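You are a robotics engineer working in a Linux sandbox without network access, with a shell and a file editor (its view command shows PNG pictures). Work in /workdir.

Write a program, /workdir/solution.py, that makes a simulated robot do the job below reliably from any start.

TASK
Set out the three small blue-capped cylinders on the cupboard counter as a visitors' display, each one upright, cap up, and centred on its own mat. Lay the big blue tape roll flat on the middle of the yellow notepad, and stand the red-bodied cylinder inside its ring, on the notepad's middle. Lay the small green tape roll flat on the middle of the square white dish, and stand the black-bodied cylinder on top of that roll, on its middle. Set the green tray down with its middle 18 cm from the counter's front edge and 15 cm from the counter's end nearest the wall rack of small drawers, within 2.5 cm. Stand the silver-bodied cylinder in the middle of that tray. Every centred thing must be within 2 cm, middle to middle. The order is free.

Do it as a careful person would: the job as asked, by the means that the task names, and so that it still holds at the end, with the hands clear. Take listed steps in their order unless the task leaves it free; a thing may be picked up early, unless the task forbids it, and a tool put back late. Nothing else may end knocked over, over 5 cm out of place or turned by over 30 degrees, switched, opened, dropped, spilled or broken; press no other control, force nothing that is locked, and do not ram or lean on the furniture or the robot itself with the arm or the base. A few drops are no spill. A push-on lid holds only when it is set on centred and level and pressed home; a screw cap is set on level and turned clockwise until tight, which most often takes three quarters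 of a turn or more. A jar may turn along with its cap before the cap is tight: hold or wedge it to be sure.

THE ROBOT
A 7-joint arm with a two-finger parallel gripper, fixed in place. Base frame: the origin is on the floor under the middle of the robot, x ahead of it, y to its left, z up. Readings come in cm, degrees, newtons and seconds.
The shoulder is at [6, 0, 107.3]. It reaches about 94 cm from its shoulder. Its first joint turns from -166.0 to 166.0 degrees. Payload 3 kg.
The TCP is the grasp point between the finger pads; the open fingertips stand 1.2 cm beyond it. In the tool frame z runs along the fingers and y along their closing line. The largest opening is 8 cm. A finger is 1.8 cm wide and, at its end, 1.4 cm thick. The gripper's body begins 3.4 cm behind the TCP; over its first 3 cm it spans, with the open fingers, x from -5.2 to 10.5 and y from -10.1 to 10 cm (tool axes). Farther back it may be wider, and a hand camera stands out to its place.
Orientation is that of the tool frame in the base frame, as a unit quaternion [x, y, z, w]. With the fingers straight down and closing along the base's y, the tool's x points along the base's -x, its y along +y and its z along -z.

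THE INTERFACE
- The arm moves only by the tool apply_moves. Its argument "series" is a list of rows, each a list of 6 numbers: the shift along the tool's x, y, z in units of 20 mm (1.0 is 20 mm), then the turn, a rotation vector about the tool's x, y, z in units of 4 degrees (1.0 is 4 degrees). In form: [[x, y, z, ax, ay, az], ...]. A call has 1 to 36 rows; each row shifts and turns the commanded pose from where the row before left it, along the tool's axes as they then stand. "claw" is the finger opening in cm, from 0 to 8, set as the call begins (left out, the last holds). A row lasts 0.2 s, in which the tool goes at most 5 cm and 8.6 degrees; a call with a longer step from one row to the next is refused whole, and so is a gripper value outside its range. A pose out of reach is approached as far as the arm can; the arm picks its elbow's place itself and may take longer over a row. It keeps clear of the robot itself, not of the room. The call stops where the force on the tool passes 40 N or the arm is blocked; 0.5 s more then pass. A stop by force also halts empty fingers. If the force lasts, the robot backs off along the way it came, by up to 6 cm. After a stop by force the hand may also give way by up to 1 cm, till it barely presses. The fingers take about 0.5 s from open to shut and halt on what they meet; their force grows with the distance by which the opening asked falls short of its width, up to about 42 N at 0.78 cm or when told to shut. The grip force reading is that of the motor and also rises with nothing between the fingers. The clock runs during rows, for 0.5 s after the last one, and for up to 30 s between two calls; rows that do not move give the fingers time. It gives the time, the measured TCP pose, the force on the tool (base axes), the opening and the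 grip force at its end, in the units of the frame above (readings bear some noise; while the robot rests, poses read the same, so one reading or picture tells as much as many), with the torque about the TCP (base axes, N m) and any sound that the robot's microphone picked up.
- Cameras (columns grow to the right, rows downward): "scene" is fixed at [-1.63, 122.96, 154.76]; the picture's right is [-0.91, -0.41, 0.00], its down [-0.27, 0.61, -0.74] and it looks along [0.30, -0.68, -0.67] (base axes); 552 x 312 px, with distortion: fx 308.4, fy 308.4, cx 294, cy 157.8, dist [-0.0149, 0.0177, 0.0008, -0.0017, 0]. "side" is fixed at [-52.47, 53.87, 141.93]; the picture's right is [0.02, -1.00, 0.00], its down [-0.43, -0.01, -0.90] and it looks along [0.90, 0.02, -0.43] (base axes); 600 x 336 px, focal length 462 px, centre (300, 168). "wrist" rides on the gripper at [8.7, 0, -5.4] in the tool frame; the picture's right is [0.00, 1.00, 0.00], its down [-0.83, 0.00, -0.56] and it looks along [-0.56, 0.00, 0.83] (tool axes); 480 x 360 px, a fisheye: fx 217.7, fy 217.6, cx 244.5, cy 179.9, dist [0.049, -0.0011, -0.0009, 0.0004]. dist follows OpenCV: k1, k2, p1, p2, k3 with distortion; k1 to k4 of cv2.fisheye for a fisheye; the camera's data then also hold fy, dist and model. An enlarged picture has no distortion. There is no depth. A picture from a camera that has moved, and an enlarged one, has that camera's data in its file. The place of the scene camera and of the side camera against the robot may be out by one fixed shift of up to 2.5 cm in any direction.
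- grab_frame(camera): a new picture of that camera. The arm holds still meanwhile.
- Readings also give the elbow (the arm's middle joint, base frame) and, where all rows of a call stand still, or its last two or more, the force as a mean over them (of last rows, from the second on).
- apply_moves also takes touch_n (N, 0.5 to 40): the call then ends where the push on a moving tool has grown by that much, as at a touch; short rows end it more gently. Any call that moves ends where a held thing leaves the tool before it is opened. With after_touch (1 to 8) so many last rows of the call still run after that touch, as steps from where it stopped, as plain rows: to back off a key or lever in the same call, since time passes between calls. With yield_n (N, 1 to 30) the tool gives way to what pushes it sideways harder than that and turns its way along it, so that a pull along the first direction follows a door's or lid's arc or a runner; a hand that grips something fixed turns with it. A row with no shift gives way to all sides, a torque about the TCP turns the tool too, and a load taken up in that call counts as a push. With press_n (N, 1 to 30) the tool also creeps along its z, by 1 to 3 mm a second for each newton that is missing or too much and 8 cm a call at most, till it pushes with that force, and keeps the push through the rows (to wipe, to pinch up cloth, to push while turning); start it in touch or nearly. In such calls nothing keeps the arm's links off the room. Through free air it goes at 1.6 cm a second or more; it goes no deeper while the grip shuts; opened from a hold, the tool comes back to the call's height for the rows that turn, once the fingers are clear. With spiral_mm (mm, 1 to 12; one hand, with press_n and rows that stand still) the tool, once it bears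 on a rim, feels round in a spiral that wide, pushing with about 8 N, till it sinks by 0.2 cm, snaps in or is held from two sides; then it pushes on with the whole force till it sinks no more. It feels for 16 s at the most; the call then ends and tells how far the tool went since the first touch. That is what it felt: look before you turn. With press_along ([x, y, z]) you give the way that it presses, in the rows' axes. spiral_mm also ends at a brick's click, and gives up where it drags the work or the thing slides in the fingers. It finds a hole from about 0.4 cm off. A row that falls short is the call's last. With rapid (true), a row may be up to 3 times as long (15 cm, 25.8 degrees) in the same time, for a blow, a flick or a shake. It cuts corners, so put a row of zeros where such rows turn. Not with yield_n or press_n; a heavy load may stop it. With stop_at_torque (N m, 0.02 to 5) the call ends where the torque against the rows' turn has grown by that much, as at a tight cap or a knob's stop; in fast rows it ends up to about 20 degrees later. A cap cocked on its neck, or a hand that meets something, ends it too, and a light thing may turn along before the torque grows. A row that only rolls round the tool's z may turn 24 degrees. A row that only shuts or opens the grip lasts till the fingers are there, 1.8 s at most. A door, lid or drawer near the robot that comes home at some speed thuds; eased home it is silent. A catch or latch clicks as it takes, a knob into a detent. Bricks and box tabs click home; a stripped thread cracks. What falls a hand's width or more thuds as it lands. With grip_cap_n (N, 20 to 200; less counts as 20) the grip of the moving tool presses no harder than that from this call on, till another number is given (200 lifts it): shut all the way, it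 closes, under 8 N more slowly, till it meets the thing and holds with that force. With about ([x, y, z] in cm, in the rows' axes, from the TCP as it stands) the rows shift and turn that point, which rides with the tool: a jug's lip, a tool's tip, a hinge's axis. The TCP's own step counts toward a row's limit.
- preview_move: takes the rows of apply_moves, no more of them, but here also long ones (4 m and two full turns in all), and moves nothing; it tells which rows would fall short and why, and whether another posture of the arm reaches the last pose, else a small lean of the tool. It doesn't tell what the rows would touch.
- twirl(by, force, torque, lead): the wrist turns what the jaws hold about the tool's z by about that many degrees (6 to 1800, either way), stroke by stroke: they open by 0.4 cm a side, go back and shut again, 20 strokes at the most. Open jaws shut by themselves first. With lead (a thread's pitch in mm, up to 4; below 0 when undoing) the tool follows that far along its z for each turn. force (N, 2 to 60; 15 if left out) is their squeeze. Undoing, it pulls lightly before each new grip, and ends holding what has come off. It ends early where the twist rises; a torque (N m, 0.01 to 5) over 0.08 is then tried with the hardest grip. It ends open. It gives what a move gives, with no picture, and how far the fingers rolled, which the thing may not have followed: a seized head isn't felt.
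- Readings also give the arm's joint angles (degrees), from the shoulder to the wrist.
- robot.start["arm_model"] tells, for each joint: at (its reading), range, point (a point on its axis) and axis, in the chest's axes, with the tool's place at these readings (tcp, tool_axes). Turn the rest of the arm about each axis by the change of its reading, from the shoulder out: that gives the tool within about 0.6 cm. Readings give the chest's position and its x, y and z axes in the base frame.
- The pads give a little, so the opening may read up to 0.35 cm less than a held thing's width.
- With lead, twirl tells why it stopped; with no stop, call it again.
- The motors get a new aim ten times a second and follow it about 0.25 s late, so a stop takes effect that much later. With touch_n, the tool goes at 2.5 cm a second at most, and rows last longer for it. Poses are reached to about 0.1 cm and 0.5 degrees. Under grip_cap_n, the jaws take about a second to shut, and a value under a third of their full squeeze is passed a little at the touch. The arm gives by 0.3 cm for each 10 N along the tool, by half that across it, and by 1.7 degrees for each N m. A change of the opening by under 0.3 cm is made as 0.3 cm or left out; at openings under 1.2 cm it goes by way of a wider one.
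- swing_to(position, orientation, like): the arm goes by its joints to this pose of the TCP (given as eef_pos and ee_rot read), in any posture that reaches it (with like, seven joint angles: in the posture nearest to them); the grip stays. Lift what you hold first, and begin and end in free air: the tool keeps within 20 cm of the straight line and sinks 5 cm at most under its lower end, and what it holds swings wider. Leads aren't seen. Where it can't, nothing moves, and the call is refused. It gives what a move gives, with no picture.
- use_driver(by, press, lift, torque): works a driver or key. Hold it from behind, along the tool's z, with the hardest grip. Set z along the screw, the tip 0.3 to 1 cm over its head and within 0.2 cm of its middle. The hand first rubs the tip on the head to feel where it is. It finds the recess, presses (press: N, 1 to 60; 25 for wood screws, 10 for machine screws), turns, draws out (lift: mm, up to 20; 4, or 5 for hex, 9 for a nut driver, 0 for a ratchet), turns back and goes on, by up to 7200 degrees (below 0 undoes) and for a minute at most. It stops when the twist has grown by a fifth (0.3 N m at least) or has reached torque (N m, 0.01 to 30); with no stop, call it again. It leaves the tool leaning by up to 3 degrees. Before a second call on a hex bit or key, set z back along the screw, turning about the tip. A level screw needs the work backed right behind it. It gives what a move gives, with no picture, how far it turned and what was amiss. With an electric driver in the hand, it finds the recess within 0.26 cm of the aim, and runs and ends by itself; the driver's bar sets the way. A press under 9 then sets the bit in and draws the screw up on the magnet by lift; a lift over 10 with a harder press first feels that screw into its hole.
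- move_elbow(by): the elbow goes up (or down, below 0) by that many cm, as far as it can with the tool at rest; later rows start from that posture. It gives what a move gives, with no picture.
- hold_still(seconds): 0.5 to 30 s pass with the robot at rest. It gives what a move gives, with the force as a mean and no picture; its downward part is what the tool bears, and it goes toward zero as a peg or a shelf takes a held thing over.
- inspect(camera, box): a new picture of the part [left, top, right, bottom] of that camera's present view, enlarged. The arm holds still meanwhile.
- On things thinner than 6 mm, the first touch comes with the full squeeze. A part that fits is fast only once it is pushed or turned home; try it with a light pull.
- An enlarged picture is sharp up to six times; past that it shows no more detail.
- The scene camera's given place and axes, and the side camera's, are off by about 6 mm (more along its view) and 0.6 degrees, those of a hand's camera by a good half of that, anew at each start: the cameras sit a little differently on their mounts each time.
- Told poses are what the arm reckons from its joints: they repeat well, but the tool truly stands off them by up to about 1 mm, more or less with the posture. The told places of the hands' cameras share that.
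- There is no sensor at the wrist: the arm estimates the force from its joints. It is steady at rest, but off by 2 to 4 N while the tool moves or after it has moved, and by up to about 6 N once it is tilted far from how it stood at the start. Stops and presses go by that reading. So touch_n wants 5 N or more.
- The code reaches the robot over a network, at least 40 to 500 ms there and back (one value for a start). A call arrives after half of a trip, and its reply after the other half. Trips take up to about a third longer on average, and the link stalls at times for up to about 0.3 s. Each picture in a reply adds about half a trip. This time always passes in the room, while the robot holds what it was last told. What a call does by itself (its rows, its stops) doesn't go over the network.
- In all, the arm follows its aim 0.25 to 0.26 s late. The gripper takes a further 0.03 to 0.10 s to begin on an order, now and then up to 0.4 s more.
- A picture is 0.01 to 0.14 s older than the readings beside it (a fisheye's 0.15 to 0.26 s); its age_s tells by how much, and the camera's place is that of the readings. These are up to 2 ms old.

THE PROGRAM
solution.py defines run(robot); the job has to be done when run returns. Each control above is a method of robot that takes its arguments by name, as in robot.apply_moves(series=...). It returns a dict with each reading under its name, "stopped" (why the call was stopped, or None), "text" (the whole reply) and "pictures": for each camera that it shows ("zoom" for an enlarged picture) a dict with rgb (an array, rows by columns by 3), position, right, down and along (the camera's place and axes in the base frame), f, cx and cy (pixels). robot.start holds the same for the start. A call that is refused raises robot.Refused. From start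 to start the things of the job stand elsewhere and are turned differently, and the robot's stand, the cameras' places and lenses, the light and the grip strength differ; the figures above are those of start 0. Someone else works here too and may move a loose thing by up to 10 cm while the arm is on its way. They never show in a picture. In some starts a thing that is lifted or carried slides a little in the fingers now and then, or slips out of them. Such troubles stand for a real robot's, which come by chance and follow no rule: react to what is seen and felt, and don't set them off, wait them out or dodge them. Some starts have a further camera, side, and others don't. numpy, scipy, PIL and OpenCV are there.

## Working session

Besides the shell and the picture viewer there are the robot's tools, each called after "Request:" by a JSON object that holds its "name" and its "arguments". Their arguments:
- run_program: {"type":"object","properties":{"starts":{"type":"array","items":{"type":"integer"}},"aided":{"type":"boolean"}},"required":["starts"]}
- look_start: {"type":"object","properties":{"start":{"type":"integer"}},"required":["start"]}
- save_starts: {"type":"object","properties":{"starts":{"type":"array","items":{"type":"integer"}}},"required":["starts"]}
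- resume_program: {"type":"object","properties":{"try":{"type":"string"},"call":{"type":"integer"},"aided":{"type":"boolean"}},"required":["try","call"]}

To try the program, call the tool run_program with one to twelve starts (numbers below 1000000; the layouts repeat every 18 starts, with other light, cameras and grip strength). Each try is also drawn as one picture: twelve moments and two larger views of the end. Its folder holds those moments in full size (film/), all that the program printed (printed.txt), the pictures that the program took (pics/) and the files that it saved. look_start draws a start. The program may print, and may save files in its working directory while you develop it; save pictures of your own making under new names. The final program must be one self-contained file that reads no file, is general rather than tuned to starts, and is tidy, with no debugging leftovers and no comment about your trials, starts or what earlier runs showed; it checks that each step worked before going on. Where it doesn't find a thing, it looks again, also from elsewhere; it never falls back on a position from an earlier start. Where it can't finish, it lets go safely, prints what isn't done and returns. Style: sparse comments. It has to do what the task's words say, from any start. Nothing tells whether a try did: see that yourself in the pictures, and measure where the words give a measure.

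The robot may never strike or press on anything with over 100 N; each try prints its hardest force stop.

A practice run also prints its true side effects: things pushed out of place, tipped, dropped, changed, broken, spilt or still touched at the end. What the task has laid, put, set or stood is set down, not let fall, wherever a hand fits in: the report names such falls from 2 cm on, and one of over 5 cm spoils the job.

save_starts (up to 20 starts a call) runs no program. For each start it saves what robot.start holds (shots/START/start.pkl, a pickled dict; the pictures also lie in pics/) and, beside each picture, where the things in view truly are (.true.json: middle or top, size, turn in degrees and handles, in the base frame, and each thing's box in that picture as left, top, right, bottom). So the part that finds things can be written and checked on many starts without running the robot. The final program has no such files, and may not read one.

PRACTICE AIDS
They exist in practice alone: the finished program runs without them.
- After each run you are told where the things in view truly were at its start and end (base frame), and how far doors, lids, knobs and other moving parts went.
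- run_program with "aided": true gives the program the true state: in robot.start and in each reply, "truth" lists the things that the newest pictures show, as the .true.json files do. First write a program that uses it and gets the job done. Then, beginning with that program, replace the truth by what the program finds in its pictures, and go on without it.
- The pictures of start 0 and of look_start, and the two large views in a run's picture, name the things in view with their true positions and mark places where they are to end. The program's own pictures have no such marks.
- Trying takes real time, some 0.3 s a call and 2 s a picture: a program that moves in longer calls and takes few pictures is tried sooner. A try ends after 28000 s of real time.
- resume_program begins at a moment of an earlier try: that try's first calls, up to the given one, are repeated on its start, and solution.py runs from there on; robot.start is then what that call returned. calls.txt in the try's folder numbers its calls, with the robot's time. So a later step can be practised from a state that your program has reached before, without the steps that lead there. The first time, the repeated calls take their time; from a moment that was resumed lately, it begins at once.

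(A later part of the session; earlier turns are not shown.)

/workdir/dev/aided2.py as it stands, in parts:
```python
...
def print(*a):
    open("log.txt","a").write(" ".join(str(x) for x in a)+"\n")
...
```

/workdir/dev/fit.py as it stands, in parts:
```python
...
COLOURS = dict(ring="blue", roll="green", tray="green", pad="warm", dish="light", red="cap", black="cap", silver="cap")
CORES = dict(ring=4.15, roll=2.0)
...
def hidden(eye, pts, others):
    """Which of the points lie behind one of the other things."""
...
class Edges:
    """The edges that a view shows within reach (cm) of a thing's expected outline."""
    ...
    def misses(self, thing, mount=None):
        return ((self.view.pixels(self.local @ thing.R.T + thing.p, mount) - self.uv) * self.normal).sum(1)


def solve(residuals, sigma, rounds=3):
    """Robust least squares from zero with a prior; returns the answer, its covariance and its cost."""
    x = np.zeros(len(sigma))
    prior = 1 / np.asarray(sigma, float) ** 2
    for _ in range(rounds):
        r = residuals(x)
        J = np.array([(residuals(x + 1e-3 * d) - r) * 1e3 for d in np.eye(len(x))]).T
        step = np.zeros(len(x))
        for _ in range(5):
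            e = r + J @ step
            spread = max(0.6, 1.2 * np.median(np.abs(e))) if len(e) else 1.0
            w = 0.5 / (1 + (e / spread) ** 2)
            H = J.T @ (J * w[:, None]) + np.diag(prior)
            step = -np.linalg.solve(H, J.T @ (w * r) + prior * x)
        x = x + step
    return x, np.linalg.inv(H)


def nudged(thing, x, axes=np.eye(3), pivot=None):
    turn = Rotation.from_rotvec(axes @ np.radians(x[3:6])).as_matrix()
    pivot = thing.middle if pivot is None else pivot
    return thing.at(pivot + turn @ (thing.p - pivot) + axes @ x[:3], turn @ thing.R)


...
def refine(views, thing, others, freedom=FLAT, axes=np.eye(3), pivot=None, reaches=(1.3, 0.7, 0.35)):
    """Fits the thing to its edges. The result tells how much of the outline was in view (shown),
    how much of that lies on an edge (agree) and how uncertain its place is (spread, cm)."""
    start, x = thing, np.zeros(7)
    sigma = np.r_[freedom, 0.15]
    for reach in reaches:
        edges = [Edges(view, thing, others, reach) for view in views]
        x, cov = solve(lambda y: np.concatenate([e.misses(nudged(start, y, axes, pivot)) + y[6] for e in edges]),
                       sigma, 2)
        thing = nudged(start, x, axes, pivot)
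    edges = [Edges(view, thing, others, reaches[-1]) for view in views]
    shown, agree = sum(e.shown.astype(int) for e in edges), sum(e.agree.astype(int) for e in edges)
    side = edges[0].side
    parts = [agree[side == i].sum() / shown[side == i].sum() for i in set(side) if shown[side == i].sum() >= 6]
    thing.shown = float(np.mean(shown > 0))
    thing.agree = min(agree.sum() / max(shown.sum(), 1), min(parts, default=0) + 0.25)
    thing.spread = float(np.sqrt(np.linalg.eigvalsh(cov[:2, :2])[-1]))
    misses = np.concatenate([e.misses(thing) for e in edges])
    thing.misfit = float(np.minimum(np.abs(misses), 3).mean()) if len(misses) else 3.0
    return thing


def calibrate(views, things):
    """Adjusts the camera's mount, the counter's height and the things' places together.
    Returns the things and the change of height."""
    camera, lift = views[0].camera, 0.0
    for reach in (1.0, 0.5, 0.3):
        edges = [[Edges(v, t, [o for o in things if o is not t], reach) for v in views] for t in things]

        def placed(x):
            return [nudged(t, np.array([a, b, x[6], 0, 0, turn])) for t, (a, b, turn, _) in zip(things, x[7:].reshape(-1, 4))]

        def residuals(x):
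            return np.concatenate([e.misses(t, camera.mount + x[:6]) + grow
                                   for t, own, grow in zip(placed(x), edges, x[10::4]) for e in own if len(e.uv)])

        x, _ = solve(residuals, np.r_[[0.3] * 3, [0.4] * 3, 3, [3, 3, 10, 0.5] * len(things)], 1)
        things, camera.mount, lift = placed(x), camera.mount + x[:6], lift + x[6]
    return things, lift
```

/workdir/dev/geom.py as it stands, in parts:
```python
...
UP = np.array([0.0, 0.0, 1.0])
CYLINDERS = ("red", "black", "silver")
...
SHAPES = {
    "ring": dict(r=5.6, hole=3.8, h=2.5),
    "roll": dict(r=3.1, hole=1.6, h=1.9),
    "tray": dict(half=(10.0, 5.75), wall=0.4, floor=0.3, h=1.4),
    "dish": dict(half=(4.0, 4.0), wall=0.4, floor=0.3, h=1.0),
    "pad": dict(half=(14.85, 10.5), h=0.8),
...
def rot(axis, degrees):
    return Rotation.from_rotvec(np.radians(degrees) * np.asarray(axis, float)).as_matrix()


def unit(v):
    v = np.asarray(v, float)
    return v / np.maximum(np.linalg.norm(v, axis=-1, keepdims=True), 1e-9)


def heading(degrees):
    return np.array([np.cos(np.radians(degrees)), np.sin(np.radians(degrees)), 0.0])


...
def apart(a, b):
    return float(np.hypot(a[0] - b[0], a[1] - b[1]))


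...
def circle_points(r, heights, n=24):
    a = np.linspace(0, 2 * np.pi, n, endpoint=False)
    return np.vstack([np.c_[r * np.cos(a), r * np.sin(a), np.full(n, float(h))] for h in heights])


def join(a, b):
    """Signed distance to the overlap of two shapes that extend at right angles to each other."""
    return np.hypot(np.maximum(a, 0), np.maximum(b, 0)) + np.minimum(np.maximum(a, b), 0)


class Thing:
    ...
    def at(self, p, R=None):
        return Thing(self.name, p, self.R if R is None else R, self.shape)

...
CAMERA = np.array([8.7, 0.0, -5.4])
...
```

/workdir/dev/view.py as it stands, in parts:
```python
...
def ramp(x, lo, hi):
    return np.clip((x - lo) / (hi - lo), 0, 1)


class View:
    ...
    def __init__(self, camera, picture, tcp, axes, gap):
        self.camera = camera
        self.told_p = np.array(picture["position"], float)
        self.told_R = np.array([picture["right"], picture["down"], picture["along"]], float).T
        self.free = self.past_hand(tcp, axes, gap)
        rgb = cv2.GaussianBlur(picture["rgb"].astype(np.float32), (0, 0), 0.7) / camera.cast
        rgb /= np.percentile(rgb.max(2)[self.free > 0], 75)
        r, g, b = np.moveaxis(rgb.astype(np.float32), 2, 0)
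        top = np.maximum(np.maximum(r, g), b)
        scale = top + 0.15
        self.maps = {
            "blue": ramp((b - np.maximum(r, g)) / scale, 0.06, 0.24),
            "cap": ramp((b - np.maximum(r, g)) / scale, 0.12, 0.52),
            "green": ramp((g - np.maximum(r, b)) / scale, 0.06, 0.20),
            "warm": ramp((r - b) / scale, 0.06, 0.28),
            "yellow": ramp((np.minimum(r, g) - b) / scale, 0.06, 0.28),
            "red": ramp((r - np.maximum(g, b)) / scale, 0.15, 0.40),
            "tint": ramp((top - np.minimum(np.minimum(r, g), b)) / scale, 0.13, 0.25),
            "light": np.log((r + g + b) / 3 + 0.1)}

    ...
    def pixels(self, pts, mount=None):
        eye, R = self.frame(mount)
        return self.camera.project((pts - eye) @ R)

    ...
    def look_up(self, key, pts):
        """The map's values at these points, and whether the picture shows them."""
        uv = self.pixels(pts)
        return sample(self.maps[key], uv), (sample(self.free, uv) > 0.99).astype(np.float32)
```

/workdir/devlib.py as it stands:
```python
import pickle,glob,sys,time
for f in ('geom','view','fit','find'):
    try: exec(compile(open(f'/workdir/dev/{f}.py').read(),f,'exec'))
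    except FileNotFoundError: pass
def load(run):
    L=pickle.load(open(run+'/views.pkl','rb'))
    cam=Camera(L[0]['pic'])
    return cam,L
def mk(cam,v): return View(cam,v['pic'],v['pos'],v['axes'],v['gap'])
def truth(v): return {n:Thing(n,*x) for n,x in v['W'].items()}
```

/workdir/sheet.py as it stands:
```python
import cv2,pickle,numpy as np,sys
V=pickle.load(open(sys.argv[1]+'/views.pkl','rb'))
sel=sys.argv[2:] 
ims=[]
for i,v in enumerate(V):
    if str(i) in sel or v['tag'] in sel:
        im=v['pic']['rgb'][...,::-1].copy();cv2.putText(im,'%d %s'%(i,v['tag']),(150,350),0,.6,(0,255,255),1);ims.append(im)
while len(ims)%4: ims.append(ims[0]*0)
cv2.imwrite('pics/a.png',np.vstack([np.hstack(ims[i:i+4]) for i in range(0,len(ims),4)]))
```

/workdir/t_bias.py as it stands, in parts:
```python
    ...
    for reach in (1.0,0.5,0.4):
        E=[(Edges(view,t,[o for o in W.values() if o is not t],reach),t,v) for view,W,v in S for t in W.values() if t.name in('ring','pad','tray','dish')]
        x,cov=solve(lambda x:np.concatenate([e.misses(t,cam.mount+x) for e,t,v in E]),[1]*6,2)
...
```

```bash
cd /workdir && python - <<'E'
s=open('dev/view.py').read()
s=s.replace('''self.told_p = np.array(picture["position"], float)''','''self.told_p = tcp + axes @ CAMERA''')
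open('dev/view.py','w').write(s)
E
sed -i "s/('ring','pad','tray','dish')\]/('ring','pad','tray','dish','roll','silver')]/" t_bias.py; python t_bias.py; python t_tip.py | sed -n 12,22p
```

```text
runs/005_start5 [-0.13  0.1  -0.14  0.14 -0.07  0.01] [0.01 0.01 0.01 0.02 0.02 0.02]
runs/006_start18 [ 0.12  0.03  0.16  0.13 -0.12  0.01] [0.01 0.01 0.01 0.02 0.02 0.02]
runs/006_start19 [-0.22  0.15  0.03  0.09 -0.04 -0.37] [0.01 0.01 0.01 0.02 0.02 0.02]
runs/006_start20 [ 0.16  0.22  0.6  -0.08 -0.25  0.06] [0.01 0.01 0.01 0.02 0.02 0.02]
runs/006_start22 [-0.07 -0.07  0.19 -0.04  0.12  0.1 ] [0.01 0.01 0.01 0.02 0.02 0.02]
runs/006_start24 [ 0.22  0.19  0.41  0.01 -0.06 -0.1 ] [0.01 0.01 0.01 0.02 0.02 0.02]
runs/006_start26 [-0.18 -0.03 -0.41  0.11  0.15  0.13] [0.01 0.01 0.01 0.02 0.02 0.02]
runs/006_start27 [ 0.07 -0.09 -0.04 -0.42 -0.   -0.28] [0.01 0.01 0.01 0.02 0.02 0.02]
runs/006_start28 [ 0.02 -0.26 -0.18 -0.37  0.06  0.08] [0.01 0.01 0.01 0.02 0.02 0.02]
runs/007_start25 [-0.2  -0.04  0.31  0.36  0.03 -0.16] [0.01 0.01 0.01 0.02 0.02 0.02]
('black', 'low')    0.54±0.99 px ( 0.04cm) |  0.68±0.92 px ( 0.06cm) |  0.84±0.47 px ( 0.13cm) |  1.31±0.92 px ( 0.27cm) |  1.31±0.89 px ( 0.33cm)
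('black', 'top')   -0.22±0.93 px (-0.01cm) | -0.06±0.52 px (-0.01cm) |  0.25±0.43 px ( 0.04cm) | -0.15±0.29 px (-0.03cm) |  0.07±0.35 px ( 0.02cm)
('dish', 'top')                            |  0.83±0.74 px ( 0.07cm) |  0.16±0.72 px ( 0.02cm) | -0.01±0.84 px (-0.00cm) |  0.21±0.66 px ( 0.05cm)
('pad', 'low')                             | -0.02±0.73 px (-0.00cm) | -0.22±0.63 px (-0.03cm) |  0.03±0.50 px ( 0.01cm) |  0.04±0.44 px ( 0.01cm)
('pad', 'top')                             |  0.50±0.58 px ( 0.05cm) |  0.11±0.69 px ( 0.01cm) |  0.06±0.59 px ( 0.01cm) |  0.01±0.36 px ( 0.00cm)
('red', 'low')                             | -0.45±0.76 px (-0.04cm) | -0.55±0.11 px (-0.08cm) | -0.42±0.39 px (-0.07cm) | -0.24±0.53 px (-0.06cm)
('red', 'top')                             |  0.06±0.94 px ( 0.00cm) | -0.13±0.34 px (-0.02cm) |  0.10±0.49 px ( 0.02cm) |  0.12±0.30 px ( 0.03cm)
('ring', 'core')                           |  0.52±0.72 px ( 0.04cm) |  0.21±0.45 px ( 0.03cm) |  0.20±0.50 px ( 0.04cm) |  0.33±0.47 px ( 0.09cm)
('ring', 'low')                            | -0.85±0.55 px (-0.07cm) |  0.17±0.40 px ( 0.02cm) | -0.61±0.82 px (-0.12cm) |  0.23±0.37 px ( 0.06cm)
('ring', 'top')                            | -0.14±1.01 px (-0.01cm) |  0.00±0.42 px ( 0.00cm) | -0.16±0.63 px (-0.03cm) |  0.00±0.32 px ( 0.00cm)
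('roll', 'core')   -0.77±0.42 px (-0.05cm) | -0.15±0.56 px (-0.01cm) |  0.02±0.34 px ( 0.00cm) |  0.23±0.37 px ( 0.05cm) |  0.29±0.27 px ( 0.08cm)
('roll', 'low')                            | -0.61±1.01 px (-0.05cm) | -0.59±0.77 px (-0.07cm) | -0.25±0.53 px (-0.05cm) | -0.09±0.44 px (-0.02cm)
('roll', 'top')                            |  0.53±0.72 px ( 0.04cm) |  0.54±0.55 px ( 0.08cm) |  0.42±0.49 px ( 0.08cm) |  0.36±0.31 px ( 0.09cm)
('silver', 'low')  -0.11±0.45 px (-0.01cm) | -0.04±0.50 px (-0.00cm) | -0.06±0.53 px (-0.01cm) |  0.18±0.37 px ( 0.03cm) | -0.03±0.44 px (-0.01cm)
('silver', 'top')   0.04±0.52 px ( 0.00cm) | -0.20±0.50 px (-0.01cm) |  0.16±0.40 px ( 0.02cm) |  0.09±0.37 px ( 0.02cm) |  0.06±0.33 px ( 0.02cm)
('tray', 'low')                            |  0.08±0.66 px ( 0.01cm) | -0.39±0.51 px (-0.05cm) | -0.29±0.37 px (-0.06cm) | -0.21±0.41 px (-0.06cm)
('tray', 'top')     0.33±0.65 px ( 0.02cm) | -0.10±0.58 px (-0.01cm) | -0.09±0.60 px (-0.01cm) |  0.09±0.50 px ( 0.02cm) | -0.07±0.44 px (-0.02cm)
[0.5  0.27] 14.388293499985037
[[ 0.23 -0.2  -1.77 -0.37 -0.13  0.1  -0.14  0.14 -0.07  0.01]
 [ 0.41 -0.72  0.24 -0.84  0.12  0.03  0.16  0.13 -0.12  0.01]
 [ 0.17 -0.52 -0.61 -0.87 -0.22  0.15  0.03  0.09 -0.04 -0.37]
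 [ 1.29  0.34  0.89 -0.22  0.16  0.22  0.6  -0.08 -0.25  0.06]
 [ 0.54  0.79  0.37  0.77 -0.07 -0.07  0.19 -0.04  0.12  0.1 ]
 [ 0.07  0.63 -0.05  0.04  0.22  0.19  0.41  0.01 -0.06 -0.1 ]
 [ 1.08  0.02  0.92 -0.06 -0.18 -0.03 -0.41  0.11  0.15  0.13]
 [ 0.45  1.12  0.86  0.82  0.07 -0.09 -0.04 -0.42 -0.   -0.28]
 [ 0.28  0.06  3.36  0.4   0.02 -0.26 -0.18 -0.37  0.06  0.08]
 [ 0.37 -0.7   0.76 -0.54 -0.2  -0.04  0.31  0.36  0.03 -0.16]]
```

```bash
cd /workdir && python - <<'E'
s=open('dev/fit.py').read()
i=s.index('def calibrate')
s=s[:i]+'''def calibrate(views, things):
    """Adjusts the camera's mount, the counter's height and the things' places together.
    Returns the things and the change of height."""
    camera = views[0].camera
    x = np.zeros(7 + 4 * len(things))

    def placed(y):
        return [nudged(t, np.array([a, b, y[6], 0, 0, turn])) for t, (a, b, turn, _) in zip(things, y[7:].reshape(-1, 4))]

    def residuals(y):
        return np.concatenate([e.misses(t, y[:6]) + grow
                               for t, own, grow in zip(placed(y), edges, y[10::4]) for e in own if len(e.uv)])

    for reach in (1.0, 0.5, 0.3):
        now = placed(x)
        edges = [[Edges(v, t, [o for o in now if o is not t], reach) for v in views] for t in now]
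        x, _ = solve(residuals, np.r_[[0.25] * 3, [0.25] * 3, 3, [3, 3, 10, 0.2] * len(things)], 2, x)
        camera.mount = x[:6]
    return placed(x), x[6]
'''
s=s.replace('''def solve(residuals, sigma, rounds=3):
    """Robust least squares from zero with a prior; returns the answer, its covariance and its cost."""
    x = np.zeros(len(sigma))
''','''def solve(residuals, sigma, rounds, x):
    """Robust least squares from x, with a prior about zero. Returns the answer and its covariance."""
''').replace("""                       sigma, 2)""","""                       sigma, 2, x)""").replace("max(0.6, 1.2 * np.median","max(0.5, 1.2 * np.median")
open('dev/fit.py','w').write(s)
E
cat > t_cal.py <<'E'
exec(open('devlib.py').read())
np.set_printoptions(precision=2,suppress=True,linewidth=200)
mounts=pickle.load(open('mounts.pkl','rb'))
for run in mounts:
    cam,L=load(run);V=[mk(cam,v) for v in L[:5]];T=truth(L[4]);t=time.time()
    rng=np.random.default_rng(0)
    th=[x.at(x.p+np.r_[rng.normal(0,.3,2),0.5]) for n,x in T.items() if n!='dish']
    th,lift=calibrate(V,th)
    print(run,cam.mount-mounts[run],'dz %.2f'%(lift+.5),'err',np.array([apart(x.p,T[x.name].p) for x in th]),'%.1fs'%(time.time()-t))
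E
python t_cal.py
```

```text
runs/005_start5 [ 0.04 -0.17 -0.07 -0.21 -0.04  0.01] dz 0.04 err [0.09 0.18 0.08 0.11 0.1  0.07 0.17] 0.3s
runs/006_start18 [ 0.07 -0.15 -0.05 -0.2  -0.07  0.05] dz -0.01 err [0.12 0.17 0.1  0.06 0.07 0.08 0.12] 0.3s
runs/006_start19 [ 0.05 -0.15 -0.03 -0.18 -0.05 -0.01] dz -0.01 err [0.14 0.23 0.13 0.07 0.14 0.09 0.12] 0.3s
runs/006_start20 [ 0.13 -0.05 -0.2  -0.19 -0.09 -0.01] dz 0.20 err [0.09 0.17 0.08 0.14 0.05 0.12 0.11] 0.3s
runs/006_start22 [ 0.09  0.02 -0.09 -0.03 -0.07 -0.08] dz 0.10 err [0.05 0.04 0.05 0.08 0.02 0.04 0.03] 0.3s
runs/006_start24 [ 0.08  0.27 -0.74 -0.18 -0.01 -0.12] dz 0.87 err [0.34 0.35 0.22 0.38 0.28 0.29 0.27] 0.3s
runs/006_start26 [ 0.18  0.01 -0.13 -0.08 -0.14 -0.  ] dz 0.14 err [0.13 0.14 0.1  0.16 0.15 0.12 0.08] 0.3s
runs/006_start27 [ 0.09 -0.    0.07  0.01 -0.07 -0.06] dz -0.05 err [0.06 0.12 0.06 0.08 0.11 0.04 0.05] 0.3s
runs/006_start28 [ 0.07  0.01 -0.07  0.01 -0.03  0.01] dz 0.06 err [0.26 0.16 0.18 0.38 0.2  0.25 0.12] 0.3s
runs/007_start25 [ 0.14 -0.05 -0.16 -0.18 -0.09  0.02] dz 0.21 err [0.08 0.16 0.1  0.18 0.1  0.07 0.08] 0.3s
```

```bash
cd /workdir && cat > t_tip.py <<'E'
exec(open('devlib.py').read())
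np.set_printoptions(precision=2,suppress=True,linewidth=200)
mounts=pickle.load(open('mounts.pkl','rb'));R=[]
for run,m in mounts.items():
    cam,L=load(run);cam.mount=m
    R.append((run,[mk(cam,v) for v in L[:5]],L))
for mode in ('max','median'):
 for frac in (0.2,0.3,0.4,0.5):
  D=[]
  for run,V,L in R:
    b=getattr(np,mode)([v.maps['light'] for v in V],0)
    for s in(1,-1):
        uv=V[0].pixels(L[0]['pos']+L[0]['axes']@[0,s*4.5,0.3])
        x,y=uv.round().astype(int);w=b[y-42:y+43,x-36:x+37]
        lo,hi=np.percentile(w,[8,60])
        mask=ndimage.binary_opening(w<lo+frac*(hi-lo),iterations=3)
        lab,n=ndimage.label(mask);k=np.argmax(np.bincount(lab.ravel())[1:])+1
        c=np.array(ndimage.center_of_mass(lab==k))[::-1]+[x-36,y-42]
        D.append((V[0],L[0],s,c,(lab==k).sum()))
  f=lambda p:np.array([v.pixels(l['pos']+l['axes']@[0,s*(l['gap']/2+p[0]),p[1]])-c for v,l,s,c,a in D])
  r=least_squares(lambda p:f(p).ravel(),[.5,.3]);e=f(r.x).reshape(-1,4);print(mode,frac,r.x,e.std(0),np.abs(e).max().round(1),'sep',(e[:,0]-e[:,2]),min(d[4] for d in D),max(d[4] for d in D))
E
python t_tip.py; python sheet.py runs/006_start24 0 1 2 3 4 5 6 7
```

```text
max 0.2 [0.5  0.27] [0.38 0.56 1.24 0.6 ] 3.3 sep [ 1.95  0.45  0.86  0.28 -0.06  0.    0.43 -0.4  -3.   -0.58] 1003 1168
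max 0.3 [0.5  0.27] [0.37 0.6  1.21 0.6 ] 3.2 sep [ 1.87  0.22  0.88  0.31  0.07  0.09  0.36 -0.41 -2.97 -0.48] 1035 1225
max 0.4 [0.5  0.27] [0.37 0.58 1.23 0.59] 3.3 sep [ 1.8   0.21  0.87  0.34  0.04  0.09  0.34 -0.35 -3.03 -0.4 ] 1052 1276
max 0.5 [0.5  0.27] [0.35 0.58 1.24 0.59] 3.4 sep [ 1.93  0.3   0.84  0.3  -0.04  0.12  0.37 -0.37 -3.1  -0.42] 1091 1312
median 0.2 [0.5  0.27] [0.43 0.6  1.29 0.59] 3.5 sep [ 1.78  0.33  1.    0.62 -0.04  0.1   0.37 -0.34 -3.45 -0.45] 989 1162
median 0.3 [0.5  0.27] [0.39 0.58 1.26 0.58] 3.5 sep [ 1.72  0.29  0.98  0.5   0.01  0.2   0.34 -0.35 -3.4  -0.39] 1042 1214
median 0.4 [0.5  0.27] [0.4  0.57 1.27 0.57] 3.5 sep [ 1.66  0.27  1.02  0.52  0.09  0.19  0.25 -0.27 -3.48 -0.35] 1063 1256
median 0.5 [0.5  0.27] [0.38 0.52 1.27 0.6 ] 3.5 sep [ 1.72  0.39  0.99  0.5   0.04  0.19  0.25 -0.32 -3.4  -0.45] 1092 1302
```

View /workdir/pics/a.png

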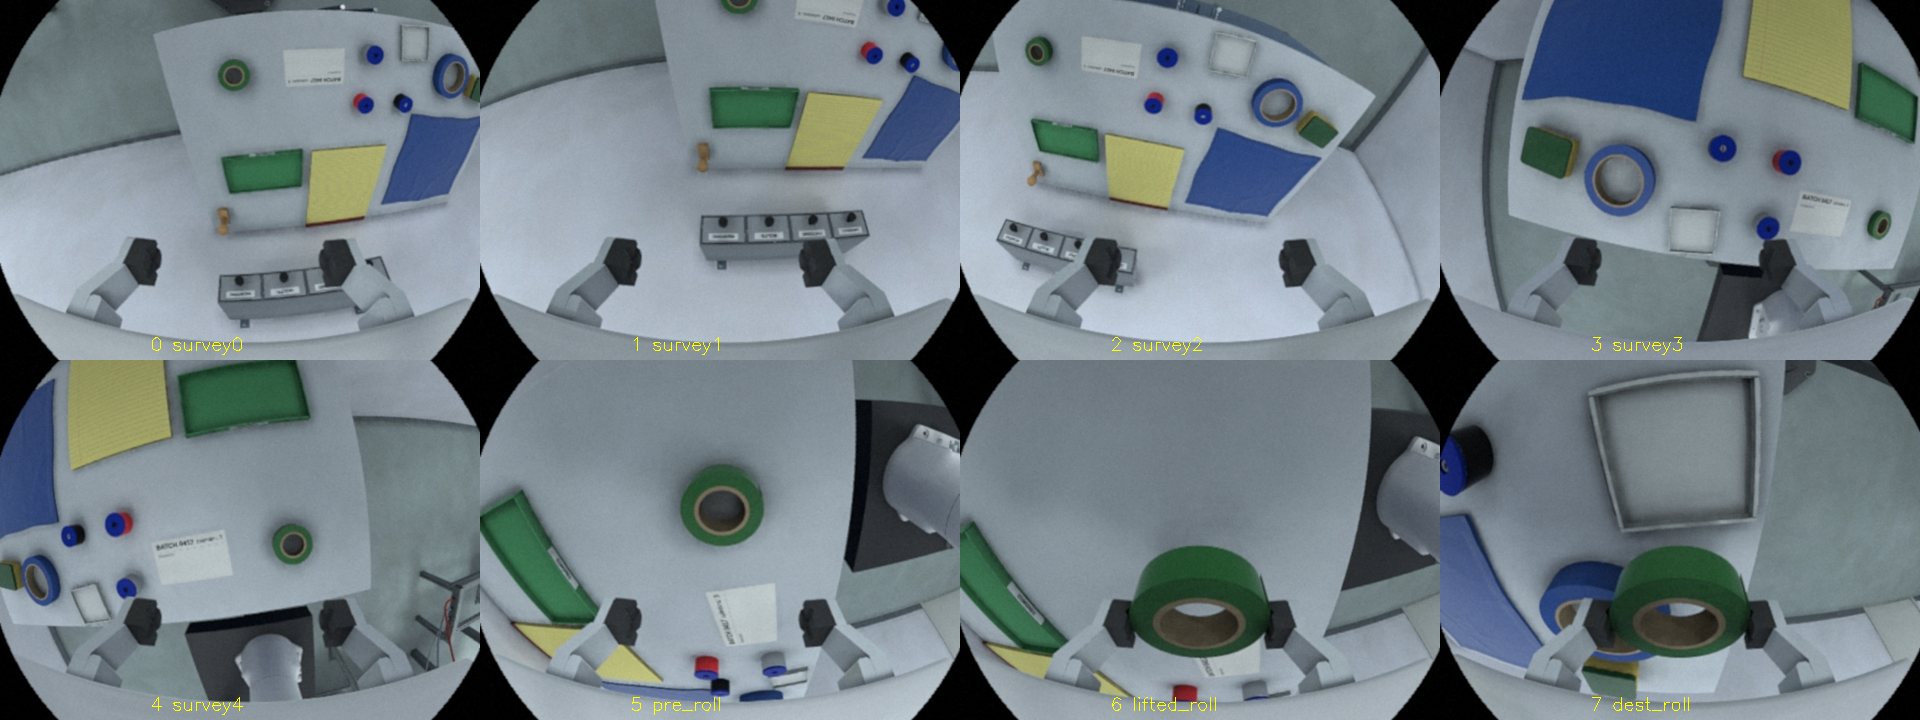

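```bash
cd /workdir && cat > t_b.py <<'E'
exec(open('devlib.py').read())
np.set_printoptions(precision=2,suppress=True,linewidth=200)
for run in sorted(glob.glob('runs/00[567]*')):
    if run.endswith('006_start21') or run.endswith('006_start25'): continue
    cam,L=load(run);f0=cam.f.copy();c0=cam.centre.copy();d0=cam.dist.copy()
    S=[(mk(cam,v),truth(v),v) for v in L if v['tag'].split('_')[0] not in('lifted','dest')]
    x=np.zeros(11)
    def setx(x):
        cam.mount=x[:6];cam.f=f0*(1+x[6]/100);cam.centre=c0+x[7:9];cam.dist=d0+[x[9]/100,0,0,0]
    def f(x):
        setx(x);return np.concatenate([e.misses(t.at(t.p+x[10]*UP)) for e,t,v in E])
    for reach in (1.0,0.5,0.4):
        E=[(Edges(view,t,[o for o in W.values() if o is not t],reach),t,v) for view,W,v in S for t in W.values() if t.name in('ring','pad','tray','dish','silver','roll')]
        x,cov=solve(f,[1]*6+[3,5,5,3,1],2,x);r=f(x)
    print(run,x[:6],'f%% %.2f'%x[6],'c',x[7:9],'k1 %.2f dz %.2f'%(x[9],x[10]),'mad %.2f'%np.median(np.abs(r)),np.sqrt(np.diag(cov))[6:])
E
python t_b.py
```

```text
runs/005_start5 [-0.12  0.16 -0.24 -0.27 -0.08  0.02] f% -0.08 c [-0.04  1.4 ] k1 -0.04 dz 0.16 mad 0.36 [0.1  0.51 0.31 0.1  0.02]
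runs/006_start18 [ 0.1   0.04  0.14 -0.02 -0.46 -0.  ] f% 0.03 c [-1.47  0.56] k1 -0.12 dz 0.03 mad 0.33 [0.11 0.48 0.3  0.1  0.02]
runs/006_start19 [-0.21  0.21 -0.24 -0.17 -0.06 -0.37] f% 0.09 c [-0.09  0.71] k1 0.03 dz 0.24 mad 0.34 [0.11 0.46 0.32 0.1  0.02]
runs/006_start20 [ 0.14  0.22  0.69 -0.14 -0.67  0.06] f% -0.06 c [-1.79  0.31] k1 -0.17 dz -0.04 mad 0.31 [0.1  0.48 0.33 0.1  0.02]
runs/006_start22 [-0.08 -0.05  0.13 -0.12  0.01  0.09] f% 0.08 c [-0.45  0.3 ] k1 -0.10 dz 0.06 mad 0.29 [0.1  0.43 0.32 0.1  0.02]
runs/006_start24 [ 0.2   0.14  0.56 -0.1  -0.35 -0.1 ] f% -0.08 c [-1.22  0.42] k1 -0.04 dz -0.12 mad 0.33 [0.12 0.44 0.29 0.11 0.02]
runs/006_start26 [-0.2  -0.04 -0.39 -0.06 -0.27  0.11] f% 0.17 c [-1.78  0.71] k1 -0.12 dz -0.05 mad 0.37 [0.11 0.51 0.31 0.11 0.02]
runs/006_start27 [ 0.06 -0.13  0.02 -0.28 -0.27 -0.28] f% 0.22 c [-1.06 -0.48] k1 -0.29 dz -0.10 mad 0.38 [0.11 0.48 0.3  0.1  0.02]
runs/006_start28 [-0.01 -0.44  0.23  0.54 -0.68  0.05] f% 0.11 c [-2.97 -2.63] k1 -0.20 dz -0.47 mad 0.47 [0.1  0.58 0.39 0.11 0.03]
runs/007_start25 [-0.21 -0.07  0.44  0.16 -0.23 -0.17] f% 0.02 c [-1.03  0.9 ] k1 0.00 dz -0.14 mad 0.37 [0.12 0.48 0.3  0.11 0.02]
```

```bash
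cd /workdir && python - <<'E'
s=open('dev/fit.py').read()
i=s.index('def calibrate')
s=s[:i]+'''def finger_pads(views):
    """Where the two black finger pads are, and where the pictures show them."""
    view, light = views[0], np.max([v.maps["light"] for v in views], 0)
    pts, seen = [], []
    for side in (-1, 1):
        p = view.tcp + view.axes @ [0, side * (view.gap / 2 + 0.5), 0.27]
        x, y = view.pixels(p).round().astype(int) - [36, 42]
        window = light[y:y + 85, x:x + 73]
        dark, bright = np.percentile(window, [8, 60])
        labels, count = ndimage.label(ndimage.binary_opening(window < 0.65 * dark + 0.35 * bright, iterations=3))
        if count:
            blob = labels == np.argmax(np.bincount(labels.ravel())[1:]) + 1
            if 800 < blob.sum() < 1600:
                pts.append(p)
                seen.append(np.add(ndimage.center_of_mass(blob)[::-1], [x, y]))
    return np.reshape(pts, (-1, 3)), np.reshape(seen, (-1, 2))


def calibrate(views, things):
    """Adjusts the camera's mount, the counter's height and the things' places together.
    Returns the things and the change of height."""
    camera = views[0].camera
    pads, pads_seen = finger_pads(views)
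    x = np.zeros(7 + 4 * len(things))

    def placed(y):
        return [nudged(t, np.array([a, b, y[6], 0, 0, turn])) for t, (a, b, turn, _) in zip(things, y[7:].reshape(-1, 4))]

    def residuals(y):
        misses = [e.misses(t, y[:6]) + grow for t, own, grow in zip(placed(y), edges, y[10::4]) for e in own if len(e.uv)]
        return np.concatenate(misses + [0.2 * (views[0].pixels(pads, y[:6]) - pads_seen).ravel()] * 300)

    for reach in (1.0, 0.5, 0.3):
        now = placed(x)
        edges = [[Edges(v, t, [o for o in now if o is not t], reach) for v in views] for t in now]
        x, _ = solve(residuals, np.r_[[0.3] * 3, [0.25] * 3, 3, [3, 3, 10, 0.2] * len(things)], 2, x)
        camera.mount = x[:6]
    return placed(x), x[6]
'''
open('dev/fit.py','w').write(s)
s=open('dev/view.py').read()
s=s.replace('''        self.camera = camera
        self.told_p''','''        self.camera, self.tcp, self.axes, self.gap = camera, tcp, axes, gap
        self.told_p''')
open('dev/view.py','w').write(s)
E
python t_cal.py
cat > t_ref.py <<'E'
exec(open('devlib.py').read())
np.set_printoptions(precision=2,suppress=True,linewidth=200)
errs={}
for run in pickle.load(open('mounts.pkl','rb')):
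    cam,L=load(run);V=[mk(cam,v) for v in L[:5]];T=truth(L[4]);t=time.time()
    rng=np.random.default_rng(0)
    th=[x.at(x.p+np.r_[rng.normal(0,.3,2),0.5]) for n,x in T.items() if n!='dish']
    th,lift=calibrate(V,th)
    for v in L[5:]:
        W=truth(v);view=mk(cam,v)
        tag=v['tag'].split('_');sup=dict(roll='dish',black='roll',silver='tray',red='pad',ring='red',tray='tray')
        want={'pre':[tag[-1]],'post':[tag[-1],sup.get(tag[-1])],'dest':[sup.get(tag[-1])],'final0':list(W),'final1':list(W)}.get(tag[0],[])
        for n in set(want):
            if n==v['held']: continue
            x=W[n].at(W[n].p+np.r_[rng.normal(0,.3,2),lift+.5]);t=time.time()
            r=refine([view],x,[o for k,o in W.items() if k!=n])
            if r.shown>0.3: errs.setdefault((v['tag'],n),[]).append([apart(r.p,W[n].p),r.shown,r.agree,r.spread,r.misfit,time.time()-t])
for k,e in errs.items():
    e=np.array(e);print('%-26s'%str(k),len(e),'err mean %.2f max %.2f'%(e[:,0].mean(),e[:,0].max()),'shown min %.2f agree min %.2f spread max %.2f misfit %.2f'%(e[:,1].min(),e[:,2].min(),e[:,3].max(),e[:,4].mean()))
E
python t_ref.py
```

```text
runs/005_start5 [-0.04 -0.08 -0.1  -0.15  0.03  0.02] dz 0.10 err [0.07 0.12 0.05 0.12 0.05 0.07 0.15] 0.4s
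runs/006_start18 [ 0.04 -0.07 -0.02 -0.1  -0.04  0.05] dz -0.00 err [0.1  0.15 0.08 0.08 0.04 0.08 0.1 ] 0.4s
runs/006_start19 [-0.01 -0.08 -0.05 -0.12  0.    0.  ] dz 0.02 err [0.13 0.19 0.12 0.06 0.11 0.08 0.1 ] 0.3s
runs/006_start20 [ 0.06 -0.03 -0.04 -0.06 -0.03 -0.01] dz 0.05 err [0.08 0.15 0.06 0.13 0.01 0.1  0.1 ] 0.4s
runs/006_start22 [ 0.03  0.03 -0.03  0.02 -0.01 -0.07] dz 0.05 err [0.05 0.03 0.05 0.07 0.03 0.03 0.03] 0.3s
runs/006_start24 [ 0.01 -0.01 -0.03 -0.05  0.02 -0.01] dz 0.05 err [0.06 0.1  0.07 0.1  0.06 0.07 0.03] 0.3s
runs/006_start26 [ 0.08 -0.03 -0.03 -0.07 -0.05  0.01] dz 0.02 err [0.08 0.15 0.08 0.13 0.11 0.1  0.08] 0.3s
runs/006_start27 [ 0.05  0.06  0.01  0.03 -0.03 -0.04] dz 0.02 err [0.07 0.16 0.07 0.11 0.14 0.06 0.06] 0.3s
runs/006_start28 [ 0.08  0.09  0.15  0.14  0.05 -0.03] dz -0.16 err [0.18 0.14 0.08 0.22 0.14 0.09 0.11] 0.3s
runs/007_start25 [ 0.05 -0.04  0.01 -0.06 -0.02  0.02] dz 0.04 err [0.08 0.12 0.06 0.16 0.08 0.04 0.04] 0.3s
('pre_roll', 'roll')       10 err mean 0.07 max 0.12 shown min 1.00 agree min 0.98 spread max 0.02 misfit 0.35
('dest_roll', 'dish')      10 err mean 0.09 max 0.16 shown min 1.00 agree min 0.99 spread max 0.02 misfit 1.04
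('post_roll', 'dish')      10 err mean 0.15 max 0.22 shown min 0.70 agree min 1.00 spread max 0.03 misfit 0.53
('post_roll', 'roll')      10 err mean 0.10 max 0.21 shown min 0.99 agree min 0.97 spread max 0.02 misfit 0.62
('pre_tray', 'tray')       10 err mean 0.10 max 0.19 shown min 0.90 agree min 0.92 spread max 0.03 misfit 0.26
('post_tray', 'tray')      10 err mean 0.12 max 0.21 shown min 0.72 agree min 1.00 spread max 0.06 misfit 0.28
('pre_silver', 'silver')   10 err mean 0.07 max 0.17 shown min 1.00 agree min 1.00 spread max 0.03 misfit 0.22
('dest_silver', 'tray')    10 err mean 1.32 max 3.20 shown min 0.36 agree min 0.25 spread max 4.54 misfit 0.75
('post_silver', 'silver')  10 err mean 0.07 max 0.12 shown min 1.00 agree min 1.00 spread max 0.02 misfit 0.25
('post_silver', 'tray')    10 err mean 0.12 max 0.17 shown min 0.75 agree min 1.00 spread max 0.06 misfit 0.20
('pre_red', 'red')         10 err mean 0.08 max 0.15 shown min 1.00 agree min 1.00 spread max 0.02 misfit 0.31
('dest_red', 'pad')        10 err mean 0.09 max 0.12 shown min 0.42 agree min 0.79 spread max 0.05 misfit 0.25
('post_red', 'pad')        10 err mean 0.10 max 0.13 shown min 0.59 agree min 0.64 spread max 0.05 misfit 0.25
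('post_red', 'red')        10 err mean 0.11 max 0.22 shown min 1.00 agree min 1.00 spread max 0.04 misfit 0.60
('pre_ring', 'ring')       10 err mean 0.08 max 0.14 shown min 0.96 agree min 1.00 spread max 0.02 misfit 0.36
('dest_ring', 'red')       10 err mean 0.11 max 0.19 shown min 1.00 agree min 1.00 spread max 0.02 misfit 0.94
('post_ring', 'red')       10 err mean 0.09 max 0.20 shown min 1.00 agree min 1.00 spread max 0.03 misfit 0.33
('post_ring', 'ring')      10 err mean 0.11 max 0.20 shown min 1.00 agree min 0.90 spread max 0.02 misfit 0.85
('pre_black', 'black')     10 err mean 0.09 max 0.18 shown min 1.00 agree min 1.00 spread max 0.03 misfit 0.14
('dest_black', 'roll')     10 err mean 0.08 max 0.14 shown min 1.00 agree min 1.00 spread max 0.01 misfit 0.83
('post_black', 'roll')     10 err mean 0.14 max 0.45 shown min 0.31 agree min 0.93 spread max 0.06 misfit 0.74
('post_black', 'black')    10 err mean 0.10 max 0.17 shown min 1.00 agree min 1.00 spread max 0.02 misfit 0.19
('final0', 'silver')       10 err mean 0.16 max 0.55 shown min 1.00 agree min 1.00 spread max 0.10 misfit 0.12
('final0', 'red')          10 err mean 0.20 max 0.57 shown min 0.58 agree min 1.00 spread max 0.10 misfit 0.25
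('final0', 'ring')         10 err mean 0.17 max 0.43 shown min 0.58 agree min 0.98 spread max 0.09 misfit 0.54
('final0', 'dish')         10 err mean 0.17 max 0.53 shown min 0.78 agree min 0.55 spread max 0.08 misfit 0.49
('final0', 'pad')          10 err mean 0.15 max 0.39 shown min 0.56 agree min 1.00 spread max 0.09 misfit 0.20
('final0', 'tray')         10 err mean 0.15 max 0.55 shown min 1.00 agree min 1.00 spread max 0.09 misfit 0.25
('final0', 'roll')         10 err mean 0.21 max 0.56 shown min 0.35 agree min 0.84 spread max 0.08 misfit 0.27
('final0', 'black')        10 err mean 0.11 max 0.17 shown min 1.00 agree min 0.90 spread max 0.07 misfit 0.68
('final1', 'silver')       10 err mean 0.08 max 0.27 shown min 1.00 agree min 1.00 spread max 0.05 misfit 0.28
('final1', 'red')          10 err mean 0.20 max 0.82 shown min 1.00 agree min 1.00 spread max 0.08 misfit 0.31
('final1', 'ring')         10 err mean 0.22 max 0.91 shown min 0.69 agree min 0.99 spread max 0.09 misfit 0.67
('final1', 'dish')         10 err mean 0.21 max 0.44 shown min 0.31 agree min 0.72 spread max 0.23 misfit 0.66
('final1', 'pad')          10 err mean 0.17 max 0.54 shown min 0.57 agree min 1.00 spread max 0.09 misfit 0.15
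('final1', 'tray')         10 err mean 0.10 max 0.32 shown min 1.00 agree min 1.00 spread max 0.04 misfit 0.25
('final1', 'roll')         3 err mean 0.08 max 0.10 shown min 0.36 agree min 1.00 spread max 0.18 misfit 0.47
('final1', 'black')        10 err mean 0.24 max 0.38 shown min 0.44 agree min 1.00 spread max 0.16 misfit 0.51
```

```bash
cd /workdir && python - <<'E'
s=open('dev/fit.py').read()
s=s.replace('''def solve(residuals, sigma, rounds, x):
    """Robust least squares from x, with a prior about zero. Returns the answer and its covariance."""
    prior = 1 / np.asarray(sigma, float) ** 2
    for _ in range(rounds):''','''def solve(residuals, sigma, x, firm=0):
    """Least squares from x with a prior about zero; all but the first few (firm) residuals may
    be outliers. Returns the answer and its covariance."""
    prior = 1 / np.asarray(sigma, float) ** 2
    for _ in range(2):''')
s=s.replace('''            w = 0.5 / (1 + (e / spread) ** 2)
''','''            w = 0.5 / (1 + (e / spread) ** 2)
            w[:firm] = 6.0
''').replace("sigma, 2, x)","sigma, x)")
s=s.replace("return np.concatenate(misses + [0.2 * (views[0].pixels(pads, y[:6]) - pads_seen).ravel()] * 300)","return np.concatenate([(views[0].pixels(pads, y[:6]) - pads_seen).ravel()] + misses)")
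s=s.replace("len(things)], 2, x)","len(things)], x, pads.size)")
open('dev/fit.py','w').write(s)
E
cat > dev/find.py <<'E'


def plane(centre, reach, cell, across=(1.0, 0.0, 0.0)):
    """A level square grid of points; the columns run along across."""
    t = cell * np.arange(-int(reach / cell), int(reach / cell) + 1)
    return centre + t[None, :, None] * np.asarray(across) + t[:, None, None] * np.cross(UP, across)


def counter_height(views, centre, lowest, highest):
    """The level at which the views agree best on where the green and yellow things lie."""
    def agreement(z):
        pts, score = plane(np.r_[centre[:2], z], 100, 1.5), 0.0
        for key in ("green", "yellow"):
            maps = [view.look_up(key, pts) for view in views]
            pairs = [(a, b, sa * sb) for i, (a, sa) in enumerate(maps) for b, sb in maps[:i]]
            score += (sum((np.minimum(a, b) * both).sum() for a, b, both in pairs)
                      / (sum((np.maximum(a, b) * both).sum() for a, b, both in pairs) + 10))
        return score

    coarse = max(np.arange(lowest, highest, 2.5), key=agreement)
    return max(coarse + np.arange(-1.5, 2, 0.5), key=agreement) - 1.0


def templates(name, cell):
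    """For each turn of the thing, the regions that should have its colour and those that should not."""
    s = SHAPES[name]
    pts = plane(np.zeros(3), (s.get("r") or np.hypot(*s["half"])) + 1.6, cell)
    if "r" in s:
        r = np.linalg.norm(pts, axis=-1)
        core = CORES.get(name, 0.5)
        bare = [(r > s["r"] + 0.5) & (r < s["r"] + 1.4)] + ([r < core - 0.3] if name in CORES else [])
        yield 0.0, [(r > core) & (r < s["r"])], bare
        return
    for yaw in np.arange(0, 90 if name == "dish" else 180, 6.0):
        q = pts @ rot(UP, yaw)
        out = np.maximum(np.abs(q[..., 0]) - s["half"][0], np.abs(q[..., 1]) - s["half"][1])
        if name == "dish":
            rim = np.abs(out + 0.3) < 0.45
            yield yaw, [rim & (q @ heading(a) > s["half"][0] - 0.75) for a in (0, 90, 180, 270)], [out < -1.5]
        else:
            yield yaw, [(out < 0) & (out > -2.5)], [(out > 0.4) & (out < 1.5)]


def sightings(name, views, centre, reach, most):
    """The places near centre that look most like the thing, best first."""
    s = SHAPES[name]
    cell = 0.3 if name == "dish" else 0.4 if "r" in s else 0.7
    pts = plane(centre + (0.5 if name == "dish" else s["h"]) * UP, reach + (s.get("r") or np.hypot(*s["half"])) + 1.6, cell)
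    total, weight = 0.0, 0.0
    for view in views:
        value, seen = view.look_up(COLOURS[name], pts)
        if name == "dish":
            value = ramp(cv2.morphologyEx(value, cv2.MORPH_BLACKHAT, np.ones((5, 5))), 0.02, 0.14)
            seen = seen * cv2.erode((view.look_up("tint", pts)[0] < 0.5).astype(np.float32), np.ones((3, 3)))
        way = view.eye - pts
        seen = seen * (way[..., 2] / (way ** 2).sum(-1)) ** 2
        total, weight = total + value * seen, weight + seen
    image, seen = (total / (weight + 1e-12)).astype(np.float32), (weight > 0).astype(np.float32)

    def share(region, doubt):
        kernel = (region / region.sum()).astype(np.float32)
        shown = cv2.filter2D(seen, -1, kernel, borderType=cv2.BORDER_CONSTANT)
        return (cv2.filter2D(image, -1, kernel, borderType=cv2.BORDER_CONSTANT) + 0.05 * doubt) / (shown + 0.05)

    yaws, scores = [], []
    for yaw, full, bare in templates(name, cell):
        filled = [share(region, 0) for region in full]
        yaws.append(yaw)
        scores.append((np.min(filled, 0) + np.mean(filled, 0)) / 2 - np.max([share(region, 0.5) for region in bare], 0))
    score, turn = np.max(scores, 0), np.argmax(scores, 0)
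    score[np.linalg.norm((pts - centre)[..., :2], axis=-1) > reach] = 0
    peaks = np.argwhere((score == ndimage.maximum_filter(score, int(3 / cell))) & (score > 0.15))
    peaks = sorted(map(tuple, peaks), key=lambda k: -score[k])[:most]
    return [Thing(name, np.r_[pts[k][:2], centre[2]], rot(UP, yaws[turn[k]])) for k in peaks]


def body_colour(views, cylinder, others):
    """Names the cylinder by its side wall, or returns None where too little of that shows."""
    out = np.tile(circle_points(1.0, (0,)), (3, 1))
    pts = (1.98 * out + np.repeat([0.6, 1.1, 1.6], 24)[:, None] * UP) @ cylinder.R.T + cylinder.p
    red, light, weight = [], [], []
    for view in views:
        way = view.eye - pts
        facing = (unit(way) * (out @ cylinder.R.T)).sum(1)
        clarity = facing * 100 / np.linalg.norm(way, axis=1)
        value, seen = view.look_up("red", pts)
        seen = seen * (clarity > 0.8) * ~hidden(view.eye, pts, others) * (view.look_up("blue", pts)[0] < 0.7)
        red.append(value)
        light.append(view.look_up("light", pts)[0])
        weight.append(seen * clarity ** 2)
    if np.count_nonzero(weight) < 6:
        return None
    red, light = np.average(red, weights=weight), np.average(light, weights=weight)
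    cylinder.dbg = (red, light)
    return "red" if red > 0.3 else "black" if light < -1.0 else "silver"
E
cat > t_find.py <<'E'
exec(open('devlib.py').read())
np.set_printoptions(precision=2,suppress=True,linewidth=200)
for run in sorted(glob.glob('runs/00[567]*')):
    cam,L=load(run);V=[mk(cam,v) for v in L[:3]];T=truth(L[4]);t=time.time()
    z=counter_height(V,np.array([6,0.]),70,108);t1=time.time()-t;out=[]
    for n in ('pad','tray','ring','roll','dish','red'):
        t=time.time();c=sightings(n,V,np.r_[T['pad'].p[:2]*0.75,z],65,6)
        r=[refine(V,x,[]) for x in c]
        near=lambda x:min(apart(x.p,T[k].p) for k in (CYLINDERS if n=='red' else [n]))
        out.append(n+' '+' '.join('%s%.2f'%('*%.1f:'%near(x) if near(x)<2 else '',x.agree) for x in r))
    print(run[5:],'z',z,'%.1fs'%t1,' | '.join(out))
E
time python t_find.py
```

```text
005_start5 z 89.0 0.2s pad *0.8:1.00 0.25 0.25 0.25 0.25 0.25 | tray *0.7:0.93 0.27 0.25 0.25 0.25 0.19 | ring *0.8:1.00 | roll *0.5:1.00 | dish *0.3:0.24 | red *0.5:1.00 *0.4:1.00 *0.7:1.00 0.53 0.55 0.34
006_start18 z 89.5 0.2s pad *0.2:1.00 0.25 0.25 0.25 0.25 0.25 | tray *0.2:0.93 0.25 0.25 0.25 0.25 0.21 | ring *0.1:1.00 | roll *0.2:1.00 | dish *1.4:0.27 | red *0.1:1.00 *0.2:1.00 *0.2:1.00 0.46 0.60 0.42
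006_start19 z 89.5 0.2s pad *0.1:1.00 0.25 0.25 0.25 0.25 0.25 | tray *0.4:0.94 0.25 0.25 0.25 0.25 0.22 | ring *0.4:1.00 | roll *0.4:1.00 | dish *1.1:0.27 0.63 0.16 | red *0.4:0.98 *0.2:0.93 *0.3:1.00 0.30 0.57 0.35
006_start20 z 89.5 0.2s pad *0.5:1.00 0.25 0.25 0.25 0.25 0.25 | tray *0.4:0.94 0.25 0.25 0.25 0.25 0.17 | ring *0.6:1.00 | roll *0.5:0.99 | dish 0.45 0.25 | red *0.6:1.00 *0.8:1.00 *0.5:0.99 0.32 0.56 0.31
006_start21 z 89.5 0.2s pad *0.2:1.00 0.25 0.25 0.25 0.25 0.25 | tray *0.2:0.95 0.25 0.25 0.25 0.25 0.13 | ring *0.3:0.98 | roll *0.2:1.00 | dish 0.25 0.25 0.34 0.32 0.25 | red *0.1:1.00 *0.1:1.00 *0.2:1.00 0.31 0.57 0.36
006_start22 z 89.5 0.2s pad *0.1:1.00 0.25 0.25 0.25 0.25 0.25 | tray *0.3:0.94 0.25 0.25 0.25 0.25 0.22 | ring *0.1:1.00 | roll *0.2:1.00 | dish 0.30 *0.0:0.48 | red *0.1:1.00 *0.2:1.00 *0.1:1.00 0.31 0.57 0.41
006_start24 z 90.0 0.2s pad *0.8:1.00 0.25 0.25 0.25 0.25 0.25 | tray *0.8:0.92 0.25 0.25 0.25 0.25 0.14 | ring *0.7:1.00 | roll *0.5:1.00 | dish *1.5:0.25 | red *0.6:1.00 *0.8:1.00 *0.6:1.00 0.47 0.31 0.33
006_start25 z 90.0 0.2s pad *0.0:1.00 0.25 0.25 0.25 0.25 0.25 | tray *0.1:0.94 0.25 0.25 0.25 0.25 0.23 | ring *0.1:1.00 | roll *0.2:1.00 | dish *0.5:0.25 | red *0.2:1.00 *0.1:1.00 *0.2:0.99 0.38 0.59 0.32
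006_start26 z 89.0 0.2s pad *0.9:1.00 0.25 0.25 0.25 0.25 0.25 | tray *0.8:0.95 0.25 0.25 0.32 0.28 0.17 | ring *0.5:1.00 | roll *0.7:1.00 | dish *0.8:0.37 | red *0.5:1.00 *0.7:1.00 *0.4:0.92 0.42 0.45
006_start27 z 89.0 0.2s pad *0.2:0.96 0.25 0.25 0.25 0.25 0.25 | tray *0.2:0.93 0.25 0.25 0.28 0.25 0.25 | ring *0.2:1.00 | roll *0.2:1.00 | dish 0.25 0.25 0.24 *0.5:0.36 0.27 0.25 | red *0.2:0.95 *0.2:0.90 *0.1:0.79 0.55 0.34 0.29
006_start28 z 89.0 0.2s pad *0.1:1.00 0.25 0.25 0.25 0.25 0.25 | tray *0.3:0.95 0.25 0.25 0.25 0.25 0.18 | ring *0.1:1.00 | roll *0.2:1.00 | dish *0.7:0.30 | red *0.1:0.98 *0.2:1.00 *0.2:1.00 0.58 0.60 0.35
007_start25 z 90.0 0.2s pad *0.0:1.00 0.25 0.25 0.25 0.25 0.25 | tray *0.1:0.94 0.25 0.25 0.25 0.25 0.25 | ring *0.1:1.00 | roll *0.2:1.00 | dish *1.4:0.27 | red *0.2:1.00 *0.1:1.00 *0.2:0.98 0.33 0.60 0.35
real	0m35.406s
user	0m35.347s
sys	0m0.248s
```

```bash
cd /workdir && cat > t_dish.py <<'E'
exec(open('devlib.py').read())
mounts=pickle.load(open('mounts.pkl','rb'));rows=[]
for run in list(mounts)[:8]:
    cam,L=load(run);cam.mount=mounts[run];row=[]
    for l in L:
        if l['tag'] in ('survey0','survey1','survey2','survey3','survey4','dest_roll','post_roll','final0','final1','post_black'):
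            v=mk(cam,l);d=truth(l)['dish'];pts=plane(d.p+1.0*UP,7,0.1,d.R[:,0])
            a,s=v.look_up('light',pts);row.append(np.clip((a-np.median(a))*350+150,0,255)*s)
    rows.append(np.hstack(row))
cv2.imwrite('pics/a.png',np.vstack(rows).astype(np.uint8))
E
python t_dish.py
```

```text
(no output)
```

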